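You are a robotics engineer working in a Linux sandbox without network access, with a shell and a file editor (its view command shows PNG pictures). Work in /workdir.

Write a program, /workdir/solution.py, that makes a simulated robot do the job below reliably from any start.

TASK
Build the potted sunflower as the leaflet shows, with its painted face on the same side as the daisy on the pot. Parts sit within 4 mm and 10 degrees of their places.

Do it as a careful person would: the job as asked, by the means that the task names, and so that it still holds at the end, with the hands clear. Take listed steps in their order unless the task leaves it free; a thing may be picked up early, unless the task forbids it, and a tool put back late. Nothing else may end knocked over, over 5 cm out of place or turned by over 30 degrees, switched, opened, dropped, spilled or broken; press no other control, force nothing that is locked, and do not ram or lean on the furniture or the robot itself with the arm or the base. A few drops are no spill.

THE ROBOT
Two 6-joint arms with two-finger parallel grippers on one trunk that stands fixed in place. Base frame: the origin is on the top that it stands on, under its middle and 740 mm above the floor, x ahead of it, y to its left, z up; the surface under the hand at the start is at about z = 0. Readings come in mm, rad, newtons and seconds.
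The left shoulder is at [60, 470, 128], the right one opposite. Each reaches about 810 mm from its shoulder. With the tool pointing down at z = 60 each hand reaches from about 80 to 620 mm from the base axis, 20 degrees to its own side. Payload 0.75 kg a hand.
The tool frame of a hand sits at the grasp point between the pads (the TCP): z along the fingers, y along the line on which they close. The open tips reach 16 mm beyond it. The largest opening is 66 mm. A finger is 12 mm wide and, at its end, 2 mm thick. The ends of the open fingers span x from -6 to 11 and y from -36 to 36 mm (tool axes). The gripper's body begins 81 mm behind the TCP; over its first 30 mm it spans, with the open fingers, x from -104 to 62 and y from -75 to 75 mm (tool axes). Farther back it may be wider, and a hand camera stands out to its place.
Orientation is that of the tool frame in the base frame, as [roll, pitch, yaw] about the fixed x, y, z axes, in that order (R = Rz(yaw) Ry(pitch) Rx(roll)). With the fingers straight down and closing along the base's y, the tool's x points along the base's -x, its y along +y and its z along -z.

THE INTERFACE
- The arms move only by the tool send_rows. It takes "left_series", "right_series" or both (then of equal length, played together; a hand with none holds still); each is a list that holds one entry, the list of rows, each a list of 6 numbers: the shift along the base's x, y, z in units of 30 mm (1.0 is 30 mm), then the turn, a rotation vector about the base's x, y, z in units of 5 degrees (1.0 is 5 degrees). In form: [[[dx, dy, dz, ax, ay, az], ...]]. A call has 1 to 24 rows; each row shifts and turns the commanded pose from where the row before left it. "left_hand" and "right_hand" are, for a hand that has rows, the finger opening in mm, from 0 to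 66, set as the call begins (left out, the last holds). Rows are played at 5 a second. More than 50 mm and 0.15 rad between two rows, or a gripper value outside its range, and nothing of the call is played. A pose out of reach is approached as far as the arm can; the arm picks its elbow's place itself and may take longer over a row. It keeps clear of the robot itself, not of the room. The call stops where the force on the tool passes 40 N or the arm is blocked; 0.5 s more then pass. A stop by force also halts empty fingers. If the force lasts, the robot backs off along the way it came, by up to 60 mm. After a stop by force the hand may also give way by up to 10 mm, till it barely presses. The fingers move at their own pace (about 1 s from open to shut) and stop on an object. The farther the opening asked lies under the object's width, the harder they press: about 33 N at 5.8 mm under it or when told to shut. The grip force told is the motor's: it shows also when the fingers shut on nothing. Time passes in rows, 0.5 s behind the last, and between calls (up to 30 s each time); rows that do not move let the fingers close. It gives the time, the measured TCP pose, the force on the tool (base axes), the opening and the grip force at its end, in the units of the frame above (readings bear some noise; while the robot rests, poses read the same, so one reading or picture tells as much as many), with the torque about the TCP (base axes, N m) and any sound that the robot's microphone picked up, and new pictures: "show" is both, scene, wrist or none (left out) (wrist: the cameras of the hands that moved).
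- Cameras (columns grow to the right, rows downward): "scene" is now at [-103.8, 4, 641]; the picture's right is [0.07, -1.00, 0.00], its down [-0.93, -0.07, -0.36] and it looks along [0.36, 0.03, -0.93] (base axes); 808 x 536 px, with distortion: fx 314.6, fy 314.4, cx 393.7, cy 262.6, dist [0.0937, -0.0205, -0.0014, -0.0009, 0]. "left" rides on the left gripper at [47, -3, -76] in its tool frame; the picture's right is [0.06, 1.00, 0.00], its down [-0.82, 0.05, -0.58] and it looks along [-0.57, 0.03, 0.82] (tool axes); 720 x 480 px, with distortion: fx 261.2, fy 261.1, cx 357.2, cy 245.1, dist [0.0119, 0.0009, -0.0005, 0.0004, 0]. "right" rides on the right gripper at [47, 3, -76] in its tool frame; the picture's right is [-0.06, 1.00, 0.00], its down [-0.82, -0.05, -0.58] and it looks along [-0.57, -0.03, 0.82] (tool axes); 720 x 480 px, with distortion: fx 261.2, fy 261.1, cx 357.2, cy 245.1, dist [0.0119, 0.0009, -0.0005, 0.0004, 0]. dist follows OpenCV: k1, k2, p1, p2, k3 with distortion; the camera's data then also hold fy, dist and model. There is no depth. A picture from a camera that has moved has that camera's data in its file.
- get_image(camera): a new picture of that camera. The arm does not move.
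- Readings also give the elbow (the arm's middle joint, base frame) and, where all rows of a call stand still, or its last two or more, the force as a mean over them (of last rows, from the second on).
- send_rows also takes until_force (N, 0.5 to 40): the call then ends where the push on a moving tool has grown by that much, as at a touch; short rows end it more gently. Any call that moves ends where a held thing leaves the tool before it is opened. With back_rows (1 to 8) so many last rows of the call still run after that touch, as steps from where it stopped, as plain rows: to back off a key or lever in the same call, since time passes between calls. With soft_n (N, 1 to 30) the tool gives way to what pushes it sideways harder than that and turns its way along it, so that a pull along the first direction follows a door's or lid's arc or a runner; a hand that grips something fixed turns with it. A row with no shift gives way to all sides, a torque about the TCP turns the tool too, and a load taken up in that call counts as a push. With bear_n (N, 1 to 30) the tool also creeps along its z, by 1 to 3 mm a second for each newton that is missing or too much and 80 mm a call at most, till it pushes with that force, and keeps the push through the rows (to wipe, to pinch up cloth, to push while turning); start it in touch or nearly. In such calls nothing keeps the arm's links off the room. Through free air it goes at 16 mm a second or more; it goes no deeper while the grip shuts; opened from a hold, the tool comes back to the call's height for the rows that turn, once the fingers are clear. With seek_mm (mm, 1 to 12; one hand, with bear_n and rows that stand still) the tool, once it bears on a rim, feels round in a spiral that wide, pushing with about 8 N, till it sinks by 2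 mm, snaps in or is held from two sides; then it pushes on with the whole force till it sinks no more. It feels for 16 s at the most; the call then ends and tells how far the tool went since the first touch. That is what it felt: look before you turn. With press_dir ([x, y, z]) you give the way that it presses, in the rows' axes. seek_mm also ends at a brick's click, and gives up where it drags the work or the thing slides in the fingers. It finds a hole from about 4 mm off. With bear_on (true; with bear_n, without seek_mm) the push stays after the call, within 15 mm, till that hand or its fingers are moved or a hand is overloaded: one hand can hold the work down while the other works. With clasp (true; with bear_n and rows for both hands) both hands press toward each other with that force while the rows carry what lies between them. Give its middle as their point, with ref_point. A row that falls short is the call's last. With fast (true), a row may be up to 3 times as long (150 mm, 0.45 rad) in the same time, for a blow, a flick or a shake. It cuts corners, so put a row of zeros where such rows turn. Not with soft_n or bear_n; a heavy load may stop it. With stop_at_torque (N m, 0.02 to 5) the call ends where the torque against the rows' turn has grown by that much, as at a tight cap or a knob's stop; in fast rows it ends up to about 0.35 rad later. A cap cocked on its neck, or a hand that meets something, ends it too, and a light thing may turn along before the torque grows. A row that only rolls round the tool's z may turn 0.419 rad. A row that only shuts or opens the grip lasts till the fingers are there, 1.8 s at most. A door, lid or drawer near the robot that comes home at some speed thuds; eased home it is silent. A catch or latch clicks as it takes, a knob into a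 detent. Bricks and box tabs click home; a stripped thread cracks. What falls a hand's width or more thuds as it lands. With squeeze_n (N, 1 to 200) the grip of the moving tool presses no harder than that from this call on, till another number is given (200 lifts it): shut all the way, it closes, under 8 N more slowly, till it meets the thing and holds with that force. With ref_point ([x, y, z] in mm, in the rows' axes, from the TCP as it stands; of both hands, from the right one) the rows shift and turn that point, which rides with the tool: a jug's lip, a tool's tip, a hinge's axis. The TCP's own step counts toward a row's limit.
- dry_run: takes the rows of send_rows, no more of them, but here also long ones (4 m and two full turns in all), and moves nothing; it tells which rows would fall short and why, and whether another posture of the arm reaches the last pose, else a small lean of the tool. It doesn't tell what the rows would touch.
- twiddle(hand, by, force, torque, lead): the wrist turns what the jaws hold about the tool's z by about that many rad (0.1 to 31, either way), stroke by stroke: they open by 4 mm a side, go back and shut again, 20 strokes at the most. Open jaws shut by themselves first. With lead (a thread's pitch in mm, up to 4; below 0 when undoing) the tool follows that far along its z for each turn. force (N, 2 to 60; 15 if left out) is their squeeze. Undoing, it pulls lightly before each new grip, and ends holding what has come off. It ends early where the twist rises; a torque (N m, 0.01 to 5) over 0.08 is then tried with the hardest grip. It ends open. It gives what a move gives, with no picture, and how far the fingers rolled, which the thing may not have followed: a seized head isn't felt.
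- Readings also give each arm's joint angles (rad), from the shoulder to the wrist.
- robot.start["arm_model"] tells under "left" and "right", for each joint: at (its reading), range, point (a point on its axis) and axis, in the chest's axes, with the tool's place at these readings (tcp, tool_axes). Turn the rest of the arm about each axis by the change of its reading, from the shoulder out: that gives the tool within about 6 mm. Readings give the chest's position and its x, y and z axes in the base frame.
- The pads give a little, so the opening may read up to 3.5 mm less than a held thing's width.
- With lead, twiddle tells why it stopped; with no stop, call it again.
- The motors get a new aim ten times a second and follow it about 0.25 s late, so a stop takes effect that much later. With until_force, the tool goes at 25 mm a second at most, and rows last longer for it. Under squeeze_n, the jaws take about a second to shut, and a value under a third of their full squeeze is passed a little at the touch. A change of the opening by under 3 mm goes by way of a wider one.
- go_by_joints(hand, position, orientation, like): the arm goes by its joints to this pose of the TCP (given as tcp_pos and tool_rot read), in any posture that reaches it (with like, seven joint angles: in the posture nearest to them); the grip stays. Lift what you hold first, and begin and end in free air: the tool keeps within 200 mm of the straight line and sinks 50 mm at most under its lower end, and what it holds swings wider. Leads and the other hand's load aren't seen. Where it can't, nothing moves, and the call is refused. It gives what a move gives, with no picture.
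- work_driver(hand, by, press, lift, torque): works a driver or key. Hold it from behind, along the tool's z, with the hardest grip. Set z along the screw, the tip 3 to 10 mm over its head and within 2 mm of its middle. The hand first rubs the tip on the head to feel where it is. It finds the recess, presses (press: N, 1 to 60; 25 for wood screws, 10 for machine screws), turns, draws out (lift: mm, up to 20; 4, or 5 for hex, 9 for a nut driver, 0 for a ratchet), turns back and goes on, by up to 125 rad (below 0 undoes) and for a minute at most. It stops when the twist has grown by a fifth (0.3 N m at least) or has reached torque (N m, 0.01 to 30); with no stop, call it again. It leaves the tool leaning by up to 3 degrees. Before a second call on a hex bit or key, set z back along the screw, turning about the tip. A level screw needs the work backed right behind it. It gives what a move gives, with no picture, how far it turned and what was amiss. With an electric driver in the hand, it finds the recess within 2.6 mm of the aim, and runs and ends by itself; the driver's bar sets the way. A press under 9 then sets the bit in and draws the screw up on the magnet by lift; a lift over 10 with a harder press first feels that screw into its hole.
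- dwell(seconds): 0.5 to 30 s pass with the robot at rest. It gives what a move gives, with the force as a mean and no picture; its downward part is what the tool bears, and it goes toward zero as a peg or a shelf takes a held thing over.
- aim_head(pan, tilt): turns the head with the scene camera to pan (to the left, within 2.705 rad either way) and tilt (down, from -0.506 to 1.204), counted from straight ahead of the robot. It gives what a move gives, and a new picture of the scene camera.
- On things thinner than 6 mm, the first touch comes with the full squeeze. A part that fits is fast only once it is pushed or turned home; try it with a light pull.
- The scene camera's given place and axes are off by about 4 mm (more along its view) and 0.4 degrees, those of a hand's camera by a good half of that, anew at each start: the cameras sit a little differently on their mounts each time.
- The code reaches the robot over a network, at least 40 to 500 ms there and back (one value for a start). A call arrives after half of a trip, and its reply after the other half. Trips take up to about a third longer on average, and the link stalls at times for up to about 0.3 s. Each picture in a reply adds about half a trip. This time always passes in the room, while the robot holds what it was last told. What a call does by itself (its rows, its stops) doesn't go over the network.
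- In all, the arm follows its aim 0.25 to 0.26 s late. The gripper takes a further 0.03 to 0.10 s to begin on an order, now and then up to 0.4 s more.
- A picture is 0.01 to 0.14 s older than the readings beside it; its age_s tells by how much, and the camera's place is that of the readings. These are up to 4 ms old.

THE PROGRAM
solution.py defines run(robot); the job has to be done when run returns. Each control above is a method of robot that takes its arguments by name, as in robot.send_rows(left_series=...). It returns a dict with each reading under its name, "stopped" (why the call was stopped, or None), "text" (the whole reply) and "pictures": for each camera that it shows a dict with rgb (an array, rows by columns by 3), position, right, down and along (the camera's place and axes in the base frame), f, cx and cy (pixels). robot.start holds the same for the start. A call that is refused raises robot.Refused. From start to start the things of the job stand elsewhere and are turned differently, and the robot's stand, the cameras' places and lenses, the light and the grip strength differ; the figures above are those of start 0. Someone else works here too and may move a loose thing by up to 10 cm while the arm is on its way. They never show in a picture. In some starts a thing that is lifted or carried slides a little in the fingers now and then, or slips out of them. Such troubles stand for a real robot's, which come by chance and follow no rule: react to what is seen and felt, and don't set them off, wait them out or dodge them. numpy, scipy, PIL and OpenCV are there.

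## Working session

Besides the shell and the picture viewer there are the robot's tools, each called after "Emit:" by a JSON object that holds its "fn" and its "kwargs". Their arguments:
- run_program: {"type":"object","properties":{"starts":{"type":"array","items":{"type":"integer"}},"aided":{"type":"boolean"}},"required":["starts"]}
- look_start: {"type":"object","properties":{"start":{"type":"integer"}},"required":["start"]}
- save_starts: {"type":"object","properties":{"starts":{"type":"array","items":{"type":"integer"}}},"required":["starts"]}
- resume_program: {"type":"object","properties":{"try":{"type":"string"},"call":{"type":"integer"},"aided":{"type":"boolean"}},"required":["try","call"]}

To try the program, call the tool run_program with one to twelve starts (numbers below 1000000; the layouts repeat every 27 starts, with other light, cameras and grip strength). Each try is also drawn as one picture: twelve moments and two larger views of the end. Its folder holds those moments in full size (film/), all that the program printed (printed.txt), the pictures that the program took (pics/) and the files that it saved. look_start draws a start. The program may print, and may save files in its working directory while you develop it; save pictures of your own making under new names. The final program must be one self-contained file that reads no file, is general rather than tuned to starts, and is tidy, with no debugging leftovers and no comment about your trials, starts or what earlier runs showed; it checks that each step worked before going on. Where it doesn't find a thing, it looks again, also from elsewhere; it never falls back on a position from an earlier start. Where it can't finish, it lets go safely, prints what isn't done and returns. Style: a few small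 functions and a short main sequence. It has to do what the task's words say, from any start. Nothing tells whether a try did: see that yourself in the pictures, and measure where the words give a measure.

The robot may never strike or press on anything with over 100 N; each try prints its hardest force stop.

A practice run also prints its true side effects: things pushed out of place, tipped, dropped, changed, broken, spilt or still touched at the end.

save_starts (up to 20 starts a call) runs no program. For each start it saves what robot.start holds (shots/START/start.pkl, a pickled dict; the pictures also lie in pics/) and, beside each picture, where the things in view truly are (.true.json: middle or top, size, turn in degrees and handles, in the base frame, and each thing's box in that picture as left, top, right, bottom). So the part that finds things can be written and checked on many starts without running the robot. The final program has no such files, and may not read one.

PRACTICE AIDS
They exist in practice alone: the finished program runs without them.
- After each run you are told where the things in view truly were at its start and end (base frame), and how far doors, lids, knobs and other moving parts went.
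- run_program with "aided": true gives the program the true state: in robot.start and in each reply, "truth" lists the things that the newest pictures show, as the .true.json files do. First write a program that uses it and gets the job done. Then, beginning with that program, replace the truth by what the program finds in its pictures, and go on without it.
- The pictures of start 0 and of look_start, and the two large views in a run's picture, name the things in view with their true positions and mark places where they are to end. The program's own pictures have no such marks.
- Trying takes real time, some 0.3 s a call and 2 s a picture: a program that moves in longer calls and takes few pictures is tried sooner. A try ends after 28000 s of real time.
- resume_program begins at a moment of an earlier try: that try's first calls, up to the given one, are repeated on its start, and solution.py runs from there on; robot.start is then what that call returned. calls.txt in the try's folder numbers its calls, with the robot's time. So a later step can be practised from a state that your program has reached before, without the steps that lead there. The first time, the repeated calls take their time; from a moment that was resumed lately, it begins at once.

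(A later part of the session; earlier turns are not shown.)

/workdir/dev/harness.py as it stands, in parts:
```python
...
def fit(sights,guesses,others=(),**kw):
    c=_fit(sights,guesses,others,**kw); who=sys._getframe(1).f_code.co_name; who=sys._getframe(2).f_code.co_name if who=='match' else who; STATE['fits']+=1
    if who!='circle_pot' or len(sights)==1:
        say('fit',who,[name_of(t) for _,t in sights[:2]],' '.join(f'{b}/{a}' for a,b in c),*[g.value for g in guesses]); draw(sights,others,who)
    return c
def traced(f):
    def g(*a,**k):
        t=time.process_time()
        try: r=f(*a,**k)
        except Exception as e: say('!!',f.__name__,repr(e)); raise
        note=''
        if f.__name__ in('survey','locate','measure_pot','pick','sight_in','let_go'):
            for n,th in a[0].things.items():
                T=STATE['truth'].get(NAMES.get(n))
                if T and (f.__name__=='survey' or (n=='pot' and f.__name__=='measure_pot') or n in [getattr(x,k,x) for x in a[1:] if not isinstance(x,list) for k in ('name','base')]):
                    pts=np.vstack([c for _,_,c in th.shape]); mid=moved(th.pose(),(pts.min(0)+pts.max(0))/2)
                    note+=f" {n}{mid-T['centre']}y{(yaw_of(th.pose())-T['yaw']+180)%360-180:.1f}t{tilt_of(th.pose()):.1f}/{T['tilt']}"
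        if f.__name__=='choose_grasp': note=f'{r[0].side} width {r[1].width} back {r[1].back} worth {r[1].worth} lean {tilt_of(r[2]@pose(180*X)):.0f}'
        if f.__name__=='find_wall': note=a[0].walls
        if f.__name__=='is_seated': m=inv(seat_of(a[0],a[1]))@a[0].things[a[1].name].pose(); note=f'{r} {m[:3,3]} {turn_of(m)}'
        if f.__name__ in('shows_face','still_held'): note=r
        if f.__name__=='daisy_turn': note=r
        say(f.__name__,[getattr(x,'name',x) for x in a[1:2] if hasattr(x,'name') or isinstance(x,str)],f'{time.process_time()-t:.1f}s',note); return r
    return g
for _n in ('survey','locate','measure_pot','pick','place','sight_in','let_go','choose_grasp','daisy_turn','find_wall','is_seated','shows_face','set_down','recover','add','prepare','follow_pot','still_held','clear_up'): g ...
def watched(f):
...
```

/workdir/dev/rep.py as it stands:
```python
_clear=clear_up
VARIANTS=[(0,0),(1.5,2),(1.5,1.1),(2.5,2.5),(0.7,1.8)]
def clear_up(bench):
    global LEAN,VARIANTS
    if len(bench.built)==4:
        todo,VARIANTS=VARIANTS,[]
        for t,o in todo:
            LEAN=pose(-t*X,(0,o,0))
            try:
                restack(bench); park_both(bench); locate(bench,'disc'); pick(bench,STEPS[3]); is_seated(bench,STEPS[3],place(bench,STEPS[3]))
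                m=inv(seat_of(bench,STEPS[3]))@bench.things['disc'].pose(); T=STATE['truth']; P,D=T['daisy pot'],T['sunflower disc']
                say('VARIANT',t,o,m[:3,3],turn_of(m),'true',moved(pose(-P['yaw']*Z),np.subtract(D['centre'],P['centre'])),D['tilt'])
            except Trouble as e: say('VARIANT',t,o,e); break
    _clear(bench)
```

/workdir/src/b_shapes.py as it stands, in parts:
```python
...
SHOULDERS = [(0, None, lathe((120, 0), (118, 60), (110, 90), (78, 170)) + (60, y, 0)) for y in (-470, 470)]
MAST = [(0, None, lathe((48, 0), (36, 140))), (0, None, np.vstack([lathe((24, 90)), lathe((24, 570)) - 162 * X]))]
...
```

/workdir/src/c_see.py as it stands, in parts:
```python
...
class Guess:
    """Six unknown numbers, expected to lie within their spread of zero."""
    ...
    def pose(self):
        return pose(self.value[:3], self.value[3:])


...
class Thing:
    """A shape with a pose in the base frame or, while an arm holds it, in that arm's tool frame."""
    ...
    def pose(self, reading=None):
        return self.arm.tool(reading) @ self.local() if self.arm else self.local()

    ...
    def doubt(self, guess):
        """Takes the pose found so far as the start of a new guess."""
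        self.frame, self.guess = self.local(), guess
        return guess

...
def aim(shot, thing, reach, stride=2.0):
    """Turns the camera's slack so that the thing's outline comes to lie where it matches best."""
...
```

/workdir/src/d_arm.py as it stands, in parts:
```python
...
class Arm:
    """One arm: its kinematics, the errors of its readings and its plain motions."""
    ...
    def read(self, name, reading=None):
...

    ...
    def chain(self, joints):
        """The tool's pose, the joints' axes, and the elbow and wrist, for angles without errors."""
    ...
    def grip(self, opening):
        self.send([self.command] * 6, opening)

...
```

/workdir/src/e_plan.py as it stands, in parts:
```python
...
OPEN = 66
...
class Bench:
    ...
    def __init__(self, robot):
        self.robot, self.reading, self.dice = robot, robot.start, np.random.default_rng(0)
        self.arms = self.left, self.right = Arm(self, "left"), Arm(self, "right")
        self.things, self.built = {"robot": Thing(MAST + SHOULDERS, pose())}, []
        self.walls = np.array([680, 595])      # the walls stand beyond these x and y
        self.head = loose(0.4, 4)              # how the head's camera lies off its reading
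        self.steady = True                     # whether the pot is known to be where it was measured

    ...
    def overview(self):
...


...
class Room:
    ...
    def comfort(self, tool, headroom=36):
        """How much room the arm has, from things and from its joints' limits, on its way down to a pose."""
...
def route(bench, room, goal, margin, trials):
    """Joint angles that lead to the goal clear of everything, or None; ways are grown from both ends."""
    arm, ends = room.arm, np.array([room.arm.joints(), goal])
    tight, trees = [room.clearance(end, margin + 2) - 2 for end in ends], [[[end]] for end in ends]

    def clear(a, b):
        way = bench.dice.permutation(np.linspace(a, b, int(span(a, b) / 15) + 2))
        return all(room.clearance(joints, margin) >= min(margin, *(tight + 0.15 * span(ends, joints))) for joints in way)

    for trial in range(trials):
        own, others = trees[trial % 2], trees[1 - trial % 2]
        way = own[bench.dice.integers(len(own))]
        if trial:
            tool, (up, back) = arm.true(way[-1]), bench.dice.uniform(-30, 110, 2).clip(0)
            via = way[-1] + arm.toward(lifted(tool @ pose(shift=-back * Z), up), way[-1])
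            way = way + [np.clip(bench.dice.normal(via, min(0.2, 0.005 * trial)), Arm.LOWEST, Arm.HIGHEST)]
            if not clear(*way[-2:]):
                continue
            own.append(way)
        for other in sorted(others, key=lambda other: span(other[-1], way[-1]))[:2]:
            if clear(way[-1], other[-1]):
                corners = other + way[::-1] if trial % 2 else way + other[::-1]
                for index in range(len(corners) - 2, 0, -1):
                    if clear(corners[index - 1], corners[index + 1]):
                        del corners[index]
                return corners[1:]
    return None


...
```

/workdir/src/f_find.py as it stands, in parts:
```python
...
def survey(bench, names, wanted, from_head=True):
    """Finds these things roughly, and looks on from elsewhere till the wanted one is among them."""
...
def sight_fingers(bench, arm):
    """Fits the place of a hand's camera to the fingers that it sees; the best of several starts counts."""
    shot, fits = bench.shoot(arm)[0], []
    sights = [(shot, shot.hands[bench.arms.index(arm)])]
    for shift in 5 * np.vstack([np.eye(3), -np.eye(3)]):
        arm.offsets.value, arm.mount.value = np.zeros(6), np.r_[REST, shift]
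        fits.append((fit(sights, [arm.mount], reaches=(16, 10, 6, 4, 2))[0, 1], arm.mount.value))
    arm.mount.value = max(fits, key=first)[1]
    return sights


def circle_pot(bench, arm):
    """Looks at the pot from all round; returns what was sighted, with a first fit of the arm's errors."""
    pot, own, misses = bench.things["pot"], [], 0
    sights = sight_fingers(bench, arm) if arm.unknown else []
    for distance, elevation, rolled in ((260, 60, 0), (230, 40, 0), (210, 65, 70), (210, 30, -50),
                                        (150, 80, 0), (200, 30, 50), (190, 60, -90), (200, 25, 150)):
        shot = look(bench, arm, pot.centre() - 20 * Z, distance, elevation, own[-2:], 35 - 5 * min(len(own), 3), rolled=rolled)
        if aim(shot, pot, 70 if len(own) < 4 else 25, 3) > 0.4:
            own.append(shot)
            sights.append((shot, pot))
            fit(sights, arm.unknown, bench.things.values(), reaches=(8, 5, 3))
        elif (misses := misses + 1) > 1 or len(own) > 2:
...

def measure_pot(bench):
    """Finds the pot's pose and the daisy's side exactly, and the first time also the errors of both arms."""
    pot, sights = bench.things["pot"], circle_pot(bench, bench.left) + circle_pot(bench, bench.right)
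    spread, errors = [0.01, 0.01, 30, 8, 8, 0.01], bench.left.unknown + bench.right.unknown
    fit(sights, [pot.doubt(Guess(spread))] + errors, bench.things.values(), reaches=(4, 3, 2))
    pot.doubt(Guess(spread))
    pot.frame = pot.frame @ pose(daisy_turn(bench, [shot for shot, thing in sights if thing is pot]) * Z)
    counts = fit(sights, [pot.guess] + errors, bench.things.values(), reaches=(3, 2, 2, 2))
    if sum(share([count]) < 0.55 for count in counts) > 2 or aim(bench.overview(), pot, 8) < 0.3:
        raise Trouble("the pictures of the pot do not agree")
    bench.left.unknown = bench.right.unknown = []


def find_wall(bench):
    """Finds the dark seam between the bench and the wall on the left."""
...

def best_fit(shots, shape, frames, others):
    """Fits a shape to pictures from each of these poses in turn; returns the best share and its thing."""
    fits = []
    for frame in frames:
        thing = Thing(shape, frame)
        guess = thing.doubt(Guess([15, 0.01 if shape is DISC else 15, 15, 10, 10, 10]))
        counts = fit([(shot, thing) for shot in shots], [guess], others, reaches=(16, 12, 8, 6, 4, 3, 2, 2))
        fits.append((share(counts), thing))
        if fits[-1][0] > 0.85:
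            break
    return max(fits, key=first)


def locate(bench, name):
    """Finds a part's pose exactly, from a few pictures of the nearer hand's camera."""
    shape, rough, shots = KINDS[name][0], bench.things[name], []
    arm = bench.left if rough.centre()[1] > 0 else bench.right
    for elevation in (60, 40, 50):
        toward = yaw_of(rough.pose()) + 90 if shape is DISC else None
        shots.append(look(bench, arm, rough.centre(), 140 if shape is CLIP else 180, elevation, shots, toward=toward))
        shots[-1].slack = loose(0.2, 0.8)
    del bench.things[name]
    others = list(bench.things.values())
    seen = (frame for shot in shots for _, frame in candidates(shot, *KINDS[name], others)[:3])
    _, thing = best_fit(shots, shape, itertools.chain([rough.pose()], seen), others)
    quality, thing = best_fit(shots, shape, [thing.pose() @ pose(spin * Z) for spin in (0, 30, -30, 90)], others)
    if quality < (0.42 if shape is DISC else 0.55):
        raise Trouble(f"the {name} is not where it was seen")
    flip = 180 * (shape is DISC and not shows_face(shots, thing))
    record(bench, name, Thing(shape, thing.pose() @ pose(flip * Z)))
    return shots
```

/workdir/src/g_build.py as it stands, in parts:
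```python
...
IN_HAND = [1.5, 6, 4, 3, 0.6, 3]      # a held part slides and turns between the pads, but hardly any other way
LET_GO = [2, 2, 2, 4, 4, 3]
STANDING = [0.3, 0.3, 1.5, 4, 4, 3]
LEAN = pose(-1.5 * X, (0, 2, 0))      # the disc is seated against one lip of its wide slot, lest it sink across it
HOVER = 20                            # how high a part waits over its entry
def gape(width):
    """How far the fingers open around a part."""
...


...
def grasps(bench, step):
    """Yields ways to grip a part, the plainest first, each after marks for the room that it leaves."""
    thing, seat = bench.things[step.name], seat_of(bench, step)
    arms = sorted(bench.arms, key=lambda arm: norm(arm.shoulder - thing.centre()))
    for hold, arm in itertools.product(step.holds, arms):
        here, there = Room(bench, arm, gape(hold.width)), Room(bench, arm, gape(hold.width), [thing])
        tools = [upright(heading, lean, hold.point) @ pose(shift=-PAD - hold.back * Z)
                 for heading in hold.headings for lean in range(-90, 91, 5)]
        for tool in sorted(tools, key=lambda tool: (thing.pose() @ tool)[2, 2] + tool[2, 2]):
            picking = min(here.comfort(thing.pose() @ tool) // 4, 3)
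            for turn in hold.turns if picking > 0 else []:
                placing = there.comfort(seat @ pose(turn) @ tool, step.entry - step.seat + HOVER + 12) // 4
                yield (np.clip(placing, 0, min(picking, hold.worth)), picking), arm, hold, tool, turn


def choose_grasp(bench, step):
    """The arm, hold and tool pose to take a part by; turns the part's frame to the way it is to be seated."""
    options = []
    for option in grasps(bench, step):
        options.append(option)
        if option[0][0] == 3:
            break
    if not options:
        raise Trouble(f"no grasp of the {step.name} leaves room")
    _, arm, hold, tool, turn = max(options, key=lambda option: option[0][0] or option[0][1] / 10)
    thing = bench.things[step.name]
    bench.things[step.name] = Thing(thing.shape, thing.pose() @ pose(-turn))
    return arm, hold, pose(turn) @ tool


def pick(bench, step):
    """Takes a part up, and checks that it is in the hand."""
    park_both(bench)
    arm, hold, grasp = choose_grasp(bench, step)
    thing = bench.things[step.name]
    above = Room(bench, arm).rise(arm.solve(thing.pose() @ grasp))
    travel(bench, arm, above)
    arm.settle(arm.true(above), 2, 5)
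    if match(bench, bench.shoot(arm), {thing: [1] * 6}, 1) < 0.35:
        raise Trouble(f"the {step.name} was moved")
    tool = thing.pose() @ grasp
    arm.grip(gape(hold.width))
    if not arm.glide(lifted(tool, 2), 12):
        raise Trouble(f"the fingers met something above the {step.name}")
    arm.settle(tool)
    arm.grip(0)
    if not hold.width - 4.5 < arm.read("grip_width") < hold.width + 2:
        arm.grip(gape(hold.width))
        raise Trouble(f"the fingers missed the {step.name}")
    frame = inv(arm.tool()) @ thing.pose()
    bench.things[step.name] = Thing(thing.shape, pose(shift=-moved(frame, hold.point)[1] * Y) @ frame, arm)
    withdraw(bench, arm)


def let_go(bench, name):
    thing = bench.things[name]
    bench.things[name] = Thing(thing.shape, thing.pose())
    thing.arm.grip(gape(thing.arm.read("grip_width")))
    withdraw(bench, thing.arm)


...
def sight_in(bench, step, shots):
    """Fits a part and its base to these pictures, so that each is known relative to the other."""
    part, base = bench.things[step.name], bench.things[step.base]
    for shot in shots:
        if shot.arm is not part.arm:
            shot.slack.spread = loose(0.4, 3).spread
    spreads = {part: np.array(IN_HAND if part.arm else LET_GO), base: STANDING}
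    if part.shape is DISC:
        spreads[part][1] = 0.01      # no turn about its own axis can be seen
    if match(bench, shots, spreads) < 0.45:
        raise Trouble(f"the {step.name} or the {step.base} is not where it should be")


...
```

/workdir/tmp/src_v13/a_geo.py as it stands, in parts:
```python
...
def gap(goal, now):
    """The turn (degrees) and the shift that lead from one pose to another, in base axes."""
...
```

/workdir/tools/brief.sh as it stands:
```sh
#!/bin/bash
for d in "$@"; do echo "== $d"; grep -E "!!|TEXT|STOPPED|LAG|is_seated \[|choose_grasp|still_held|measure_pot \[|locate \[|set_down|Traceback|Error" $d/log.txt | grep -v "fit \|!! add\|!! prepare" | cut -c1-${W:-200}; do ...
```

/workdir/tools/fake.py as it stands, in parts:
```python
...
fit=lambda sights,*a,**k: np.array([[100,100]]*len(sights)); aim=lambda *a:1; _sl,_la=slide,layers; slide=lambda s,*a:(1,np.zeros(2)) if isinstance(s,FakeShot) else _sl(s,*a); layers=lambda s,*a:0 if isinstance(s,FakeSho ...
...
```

```bash
cd /workdir; python3 - <<'E'
def sub(f,a,b):
    s=open('src/'+f).read(); assert s.count(a)==1,(f,a,s.count(a)); open('src/'+f,'w').write(s.replace(a,b))
sub('g_build.py','np.array(IN_HAND if part.arm else LET_GO)','np.array(IN_HAND if part.arm else LET_GO, float)')
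sub('e_plan.py','Arm.LOWEST, Arm.HIGHEST)]','Arm.LOWEST + 0.2, Arm.HIGHEST)]')
sub('e_plan.py','''        self.things, self.built = {"robot": Thing(MAST + SHOULDERS, pose())}, []
''','''        self.things, self.built = {"robot": Thing(MAST + SHOULDERS, pose())}, []
        self.tried = []                        # the tool's poses in the grasps chosen so far
''')
sub('f_find.py','''    """Finds the pot's pose and the daisy's side exactly, and the first time also the errors of both arms."""''','''    """Finds the pot's pose and the daisy's side exactly, and any unknown errors of the arms; returns the sights."""''')
sub('f_find.py','''    bench.left.unknown = bench.right.unknown = []
''','''    return sights


def tie_arms(bench, sights):
    """Makes both arms agree about the stem as well, which fixes how each of them is turned about the pot."""
    pot, stem = bench.things["pot"], bench.things["stem"]
    marks = [(shot, stem) for shot, thing in sights if thing is pot]
    guesses = [pot.guess, stem.doubt(Guess([1, 1, 30, 8, 8, 3]))] + bench.left.unknown + bench.right.unknown
    counts = fit(marks + sights, guesses, bench.things.values(), reaches=(12, 8, 6, 4, 3, 2))
    if min(map(share, np.array_split(counts[:len(marks)], 2))) < 0.5:
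        fit(sights, guesses, bench.things.values(), reaches=(4, 3, 2))
    bench.left.unknown = bench.right.unknown = []
    aim(bench.overview(), pot, 8)
''')
sub('f_find.py','''def best_fit(shots, shape, frames, others):
    """Fits a shape to pictures from each of these poses in turn; returns the best share and its thing."""''','''def best_fit(shots, shape, frames, others, enough=1.0):
    """Fits a shape to pictures from these poses in turn, till a share is enough; returns the best with its thing."""''')
sub('f_find.py','if fits[-1][0] > 0.85:','if fits[-1][0] > enough:')
sub('f_find.py','itertools.chain([rough.pose()], seen), others)','itertools.chain([rough.pose()], seen), others, 0.8)')
sub('g_build.py','''    measure_pot(bench)
    find_wall(bench)''','''    sights = measure_pot(bench)
    survey(bench, ["stem"], "stem")
    tie_arms(bench, sights)
    find_wall(bench)''')
sub('g_build.py','''            picking = min(here.comfort(thing.pose() @ tool) // 4, 3)
''','''            fresh = all(norm(gap(thing.pose() @ tool, tried)) > 14 for tried in bench.tried)
            picking = min(here.comfort(thing.pose() @ tool) // 4, 3 if fresh else 0.9)
''')
sub('g_build.py','''    bench.things[step.name] = Thing(thing.shape, thing.pose() @ pose(-turn))
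''','''    bench.things[step.name] = Thing(thing.shape, thing.pose() @ pose(-turn))
    bench.tried.append(thing.pose() @ tool)
''')
sub('g_build.py','{thing: [1] * 6}, 1) < 0.35','{thing: [1, 1, 2, 2, 2, 1]}, 3) < 0.35')
sub('g_build.py','''    thing = bench.things[name]
    bench.things[name] = Thing(thing.shape, thing.pose())
    thing.arm.grip(gape(thing.arm.read("grip_width")))
''','''    """Loosens the grip first, so that the part comes to rest between the fingers, and then leaves it."""
    thing = bench.things[name]
    bench.things[name], width = Thing(thing.shape, thing.pose()), thing.arm.read("grip_width")
    thing.arm.grip(min(width + 3.5, OPEN))
    thing.arm.grip(gape(width))
''')
sub('g_build.py','LEAN = pose(-1.5 * X, (0, 2, 0))','LEAN = pose(-0.7 * X, (0, 1.8, 0))')
E
sed -i "s/'find_wall','is_seated'/'find_wall','tie_arms','is_seated'/; s/in('survey','locate','measure_pot',/in('survey','locate','measure_pot','tie_arms',/; s/(n=='pot' and f.__name__=='measure_pot')/(n in('pot','stem') and f.__name__ in('measure_pot','tie_arms'))/; s/if who!='circle_pot' or len(sights)==1:/if who not in('circle_pot','sight_fingers'):/" dev/harness.py
sed -i 's/^VARIANTS=.*/VARIANTS=[(0,0),(1.5,2),(0,1.8),(1.2,1.2)]/; s/restack(bench); park_both(bench); locate/restack(bench); bench.tried=[]; park_both(bench); locate/' dev/rep.py
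sed -i 's/is_seated \\\[|/is_seated \\[|tie_arms \\[|VARIANT|/' tools/brief.sh; cat tools/brief.sh
python3 tools/fake.py 8 13 | cut -c1-250;  tools/build.sh dev/harness.py dev/rep.py
```

```text
#!/bin/bash
for d in "$@"; do echo "== $d"; grep -E "!!|TEXT|STOPPED|LAG|is_seated \[|tie_arms \[|VARIANT|choose_grasp|still_held|measure_pot \[|locate \[|set_down|Traceback|Error" $d/log.txt | grep -v "fit \|!! add\|!! prepare" | cut -c1-${W:-200}; done
 8 t627 c355 p78 cpu37 | stem r0 15 16/16 | leaves l1 35 15/16 | clip r0 20 10/16 | disc l0 0 15/13 | <the sunflower is built>
13 t644 c357 p78 cpu26 | stem r0 0 13/16 | leaves r1 25 16/13 | clip r0 5 12/16 | disc l0 5 15/14 | <the sunflower is built>
1335 solution.py
```

Emit:
{"fn": "run_program", "kwargs": {"starts": [8,6,7,9,10,11], "aided": true}}

```text
start 8: the program ran to its end; ended at 1020 s after 566 calls; force stops 0; side effects: none; picture: runs/019_start8/film.png
truly, at the start (base frame, mm): daisy pot middle [186.0, 76.0, 36.0], turned -88.0 degrees; square stem middle [198.0, -115.0, 86.0], turned -90.0 degrees; leaf pair middle [109.0, -217.0, 25.0], turned 83.0 degrees; disc clip middle [40.0, -210.0, 21.0], turned 48.0 degrees; sunflower disc middle [122.0, 254.0, 70.0], turned -82.0 degrees; sunflower leaflet middle [375.0, 63.0, 133.0], turned -88.0 degrees; flower parts board middle [148.0, -170.0, 20.0], turned -90.0 degrees; sunflower disc holder middle [124.0, 254.0, 16.0], turned -82.0 degrees
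truly, at the end (base frame, mm): daisy pot middle [90.0, 84.0, 36.0], turned -87.0 degrees; square stem middle [235.0, -184.0, 14.0], turned 176.0 degrees; leaf pair middle [109.0, -218.0, 25.0], turned 82.0 degrees; disc clip middle [39.0, -210.0, 21.0], turned 48.0 degrees; sunflower disc middle [122.0, 254.0, 70.0], turned -82.0 degrees; sunflower disc holder middle [124.0, 254.0, 16.0], turned -82.0 degrees; brush box middle [270.0, -723.0, 10.0], turned 1.0 degrees; flower parts board middle [148.0, -171.0, 20.0], turned -90.0 degrees; sunflower leaflet middle [375.0, 63.0, 133.0], turned -88.0 degrees
the pot is not where it was seen
the stem does not go in
the stem does not go in
the stem has to be gripped anew
no grasp of the stem leaves room
no grasp of the stem leaves room
the right hand is held down
the stem does not go in
the stem does not go in
not built in: stem, leaves, clip, disc
t 1019.4 calls 566 cpu 168

start 6: the program ran to its end; ended at 1396 s after 753 calls; force stops 0; side effects: none; picture: runs/019_start6/film.png
truly, at the start (base frame, mm): daisy pot middle [163.0, 38.0, 36.0], turned 38.0 degrees; square stem middle [198.0, -115.0, 86.0], turned -90.0 degrees; leaf pair middle [128.0, -264.0, 25.0], turned 90.0 degrees; disc clip middle [0.0, -160.0, 21.0], turned 129.0 degrees; sunflower disc middle [175.0, 227.0, 70.0], turned -84.0 degrees; sunflower leaflet middle [385.0, 14.0, 133.0], turned -83.0 degrees; sunflower disc holder middle [178.0, 227.0, 16.0], turned -84.0 degrees; flower parts board middle [148.0, -170.0, 20.0], turned -90.0 degrees; brush box middle [270.0, -723.0, 10.0], turned 1.0 degrees
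truly, at the end (base frame, mm): daisy pot middle [163.0, 38.0, 36.0], turned 38.0 degrees; square stem middle [162.0, 39.0, 112.0], turned 38.0 degrees; leaf pair middle [163.0, 39.0, 115.0], turned 37.0 degrees; disc clip middle [161.0, 41.0, 192.0], turned -145.0 degrees; sunflower disc middle [160.0, 44.0, 254.0], turned 35.0 degrees; sunflower disc holder middle [180.0, 232.0, 16.0], turned -82.0 degrees; brush box middle [270.0, -723.0, 10.0], turned 1.0 degrees; flower parts board middle [147.0, -172.0, 20.0], turned -90.0 degrees
the sunflower is built
t 1395.4 calls 753 cpu 206

start 7: the program ran to its end; ended at 1529 s after 819 calls; force stops 0; side effects: none; picture: runs/019_start7/film.png
truly, at the start (base frame, mm): daisy pot middle [180.0, 7.0, 36.0], turned 159.0 degrees; square stem middle [192.0, -164.0, 86.0], turned -90.0 degrees; leaf pair middle [125.0, -221.0, 25.0], turned -111.0 degrees; disc clip middle [100.0, -120.0, 30.0], turned 13.0 degrees; sunflower disc middle [194.0, 200.0, 70.0], turned -99.0 degrees; sunflower leaflet middle [379.0, 74.0, 133.0], turned -89.0 degrees; sunflower disc holder middle [196.0, 200.0, 16.0], turned -99.0 degrees; flower parts board middle [142.0, -219.0, 20.0], turned -90.0 degrees
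truly, at the end (base frame, mm): daisy pot middle [179.0, 6.0, 36.0], turned 158.0 degrees; square stem middle [178.0, 6.0, 112.0], turned 68.0 degrees; leaf pair middle [179.0, 6.0, 115.0], turned -22.0 degrees; disc clip middle [179.0, 6.0, 192.0], turned 158.0 degrees; sunflower disc middle [190.0, 328.0, 60.0], turned -49.0 degrees; sunflower disc holder middle [196.0, 200.0, 16.0], turned -99.0 degrees; flower parts board middle [141.0, -221.0, 20.0], turned -90.0 degrees; sunflower leaflet middle [379.0, 74.0, 133.0], turned -89.0 degrees; brush box middle [270.0, -773.0, 10.0], turned 1.0 degrees
the sunflower is built
t 1529.0 calls 819 cpu 193

start 9: the program ran to its end; ended at 900 s after 495 calls; force stops 0; side effects: none; picture: runs/019_start9/film.png
truly, at the start (base frame, mm): daisy pot middle [168.0, 57.0, 36.0], turned -101.0 degrees; square stem middle [191.0, -113.0, 86.0], turned -86.0 degrees; leaf pair middle [66.0, -156.0, 25.0], turned -176.0 degrees; disc clip middle [155.0, -252.0, 30.0], turned 25.0 degrees; sunflower disc middle [161.0, 215.0, 70.0], turned -98.0 degrees; sunflower leaflet middle [373.0, 98.0, 133.0], turned -86.0 degrees; flower parts board middle [145.0, -171.0, 20.0], turned -86.0 degrees; sunflower disc holder middle [164.0, 215.0, 16.0], turned -98.0 degrees
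truly, at the end (base frame, mm): daisy pot middle [168.0, 57.0, 36.0], turned -101.0 degrees; square stem middle [168.0, 57.0, 112.0], turned -101.0 degrees; leaf pair middle [168.0, 57.0, 114.0], turned -101.0 degrees; disc clip middle [168.0, 56.0, 192.0], turned 79.0 degrees; sunflower disc middle [165.0, 57.0, 254.0], turned -101.0 degrees; sunflower disc holder middle [160.0, 217.0, 16.0], turned -97.0 degrees; brush box middle [270.0, -723.0, 10.0], turned 1.0 degrees; sunflower leaflet middle [373.0, 98.0, 133.0], turned -86.0 degrees; flower parts board middle [143.0, -174.0, 20.0], turned -86.0 degrees
the sunflower is built
t 900.2 calls 495 cpu 142

start 10: the program ran to its end; ended at 982 s after 484 calls; force stops 0; side effects: none; picture: runs/019_start10/film.png
truly, at the start (base frame, mm): daisy pot middle [140.0, 60.0, 36.0], turned 142.0 degrees; square stem middle [198.0, -115.0, 86.0], turned -90.0 degrees; leaf pair middle [234.0, -255.0, 25.0], turned -65.0 degrees; disc clip middle [8.0, -194.0, 21.0], turned -156.0 degrees; sunflower disc middle [164.0, 253.0, 70.0], turned -111.0 degrees; sunflower leaflet middle [368.0, 60.0, 133.0], turned -92.0 degrees; flower parts board middle [148.0, -170.0, 20.0], turned -90.0 degrees; sunflower disc holder middle [166.0, 252.0, 16.0], turned -111.0 degrees
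truly, at the end (base frame, mm): daisy pot middle [140.0, 60.0, 36.0], turned 142.0 degrees; square stem middle [140.0, 60.0, 112.0], turned -128.0 degrees; leaf pair middle [140.0, 60.0, 114.0], turned -38.0 degrees; disc clip middle [140.0, 61.0, 192.0], turned -38.0 degrees; sunflower disc middle [140.0, 61.0, 254.0], turned 142.0 degrees; sunflower disc holder middle [165.0, 254.0, 16.0], turned -111.0 degrees; brush box middle [270.0, -723.0, 10.0], turned 1.0 degrees; flower parts board middle [147.0, -172.0, 20.0], turned -90.0 degrees; sunflower leaflet middle [368.0, 60.0, 133.0], turned -92.0 degrees
the sunflower is built
t 981.5 calls 484 cpu 142

start 11: the program ran to its end; ended at 1377 s after 728 calls; force stops 0; side effects: none; picture: runs/019_start11/film.png
truly, at the start (base frame, mm): daisy pot middle [166.0, 50.0, 36.0], turned 23.0 degrees; square stem middle [197.0, -124.0, 86.0], turned -92.0 degrees; leaf pair middle [85.0, -144.0, 25.0], turned -19.0 degrees; disc clip middle [237.0, -191.0, 30.0], turned 94.0 degrees; sunflower disc middle [185.0, 272.0, 70.0], turned -73.0 degrees; sunflower leaflet middle [369.0, 3.0, 133.0], turned -89.0 degrees; flower parts board middle [145.0, -178.0, 20.0], turned -92.0 degrees; sunflower disc holder middle [187.0, 273.0, 16.0], turned -73.0 degrees
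truly, at the end (base frame, mm): daisy pot middle [117.0, 136.0, 36.0], turned 22.0 degrees; square stem middle [117.0, 136.0, 112.0], turned -68.0 degrees; leaf pair middle [117.0, 136.0, 114.0], turned 28.0 degrees; disc clip middle [117.0, 137.0, 192.0], turned -156.0 degrees; sunflower disc middle [116.0, 140.0, 254.0], turned 24.0 degrees; sunflower disc holder middle [186.0, 274.0, 16.0], turned -72.0 degrees; brush box middle [270.0, -723.0, 10.0], turned 1.0 degrees; flower parts board middle [144.0, -179.0, 20.0], turned -92.0 degrees
the pot is not where it was seen
the sunflower is built
t 1376.8 calls 728 cpu 203
```

```bash
cd /workdir && ls runs | tail -20 && wc -l src/*.py && cat tools/brief.sh && cat dev/rep.py
```

```text
016_start5
016_start9
017_start0
017_start1
017_start14
017_start20
017_start5
017_start9
018_start17
018_start2
018_start3
018_start4
018_start5
018_start8
019_start10
019_start11
019_start6
019_start7
019_start8
019_start9
   89 src/a_geo.py
   50 src/b_shapes.py
  274 src/c_see.py
  138 src/d_arm.py
  205 src/e_plan.py
  205 src/f_find.py
  275 src/g_build.py
 1236 total
#!/bin/bash
for d in "$@"; do echo "== $d"; grep -E "!!|TEXT|STOPPED|LAG|is_seated \[|tie_arms \[|VARIANT|choose_grasp|still_held|measure_pot \[|locate \[|set_down|Traceback|Error" $d/log.txt | grep -v "fit \|!! add\|!! prepare" | cut -c1-${W:-200}; done
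_clear=clear_up
VARIANTS=[(0,0),(1.5,2),(0,1.8),(1.2,1.2)]
def clear_up(bench):
    global LEAN,VARIANTS
    if len(bench.built)==4:
        todo,VARIANTS=VARIANTS,[]
        for t,o in todo:
            LEAN=pose(-t*X,(0,o,0))
            try:
                restack(bench); bench.tried=[]; park_both(bench); locate(bench,'disc'); pick(bench,STEPS[3]); is_seated(bench,STEPS[3],place(bench,STEPS[3]))
                m=inv(seat_of(bench,STEPS[3]))@bench.things['disc'].pose(); T=STATE['truth']; P,D=T['daisy pot'],T['sunflower disc']
                say('VARIANT',t,o,m[:3,3],turn_of(m),'true',moved(pose(-P['yaw']*Z),np.subtract(D['centre'],P['centre'])),D['tilt'])
            except Trouble as e: say('VARIANT',t,o,e); break
    _clear(bench)
```

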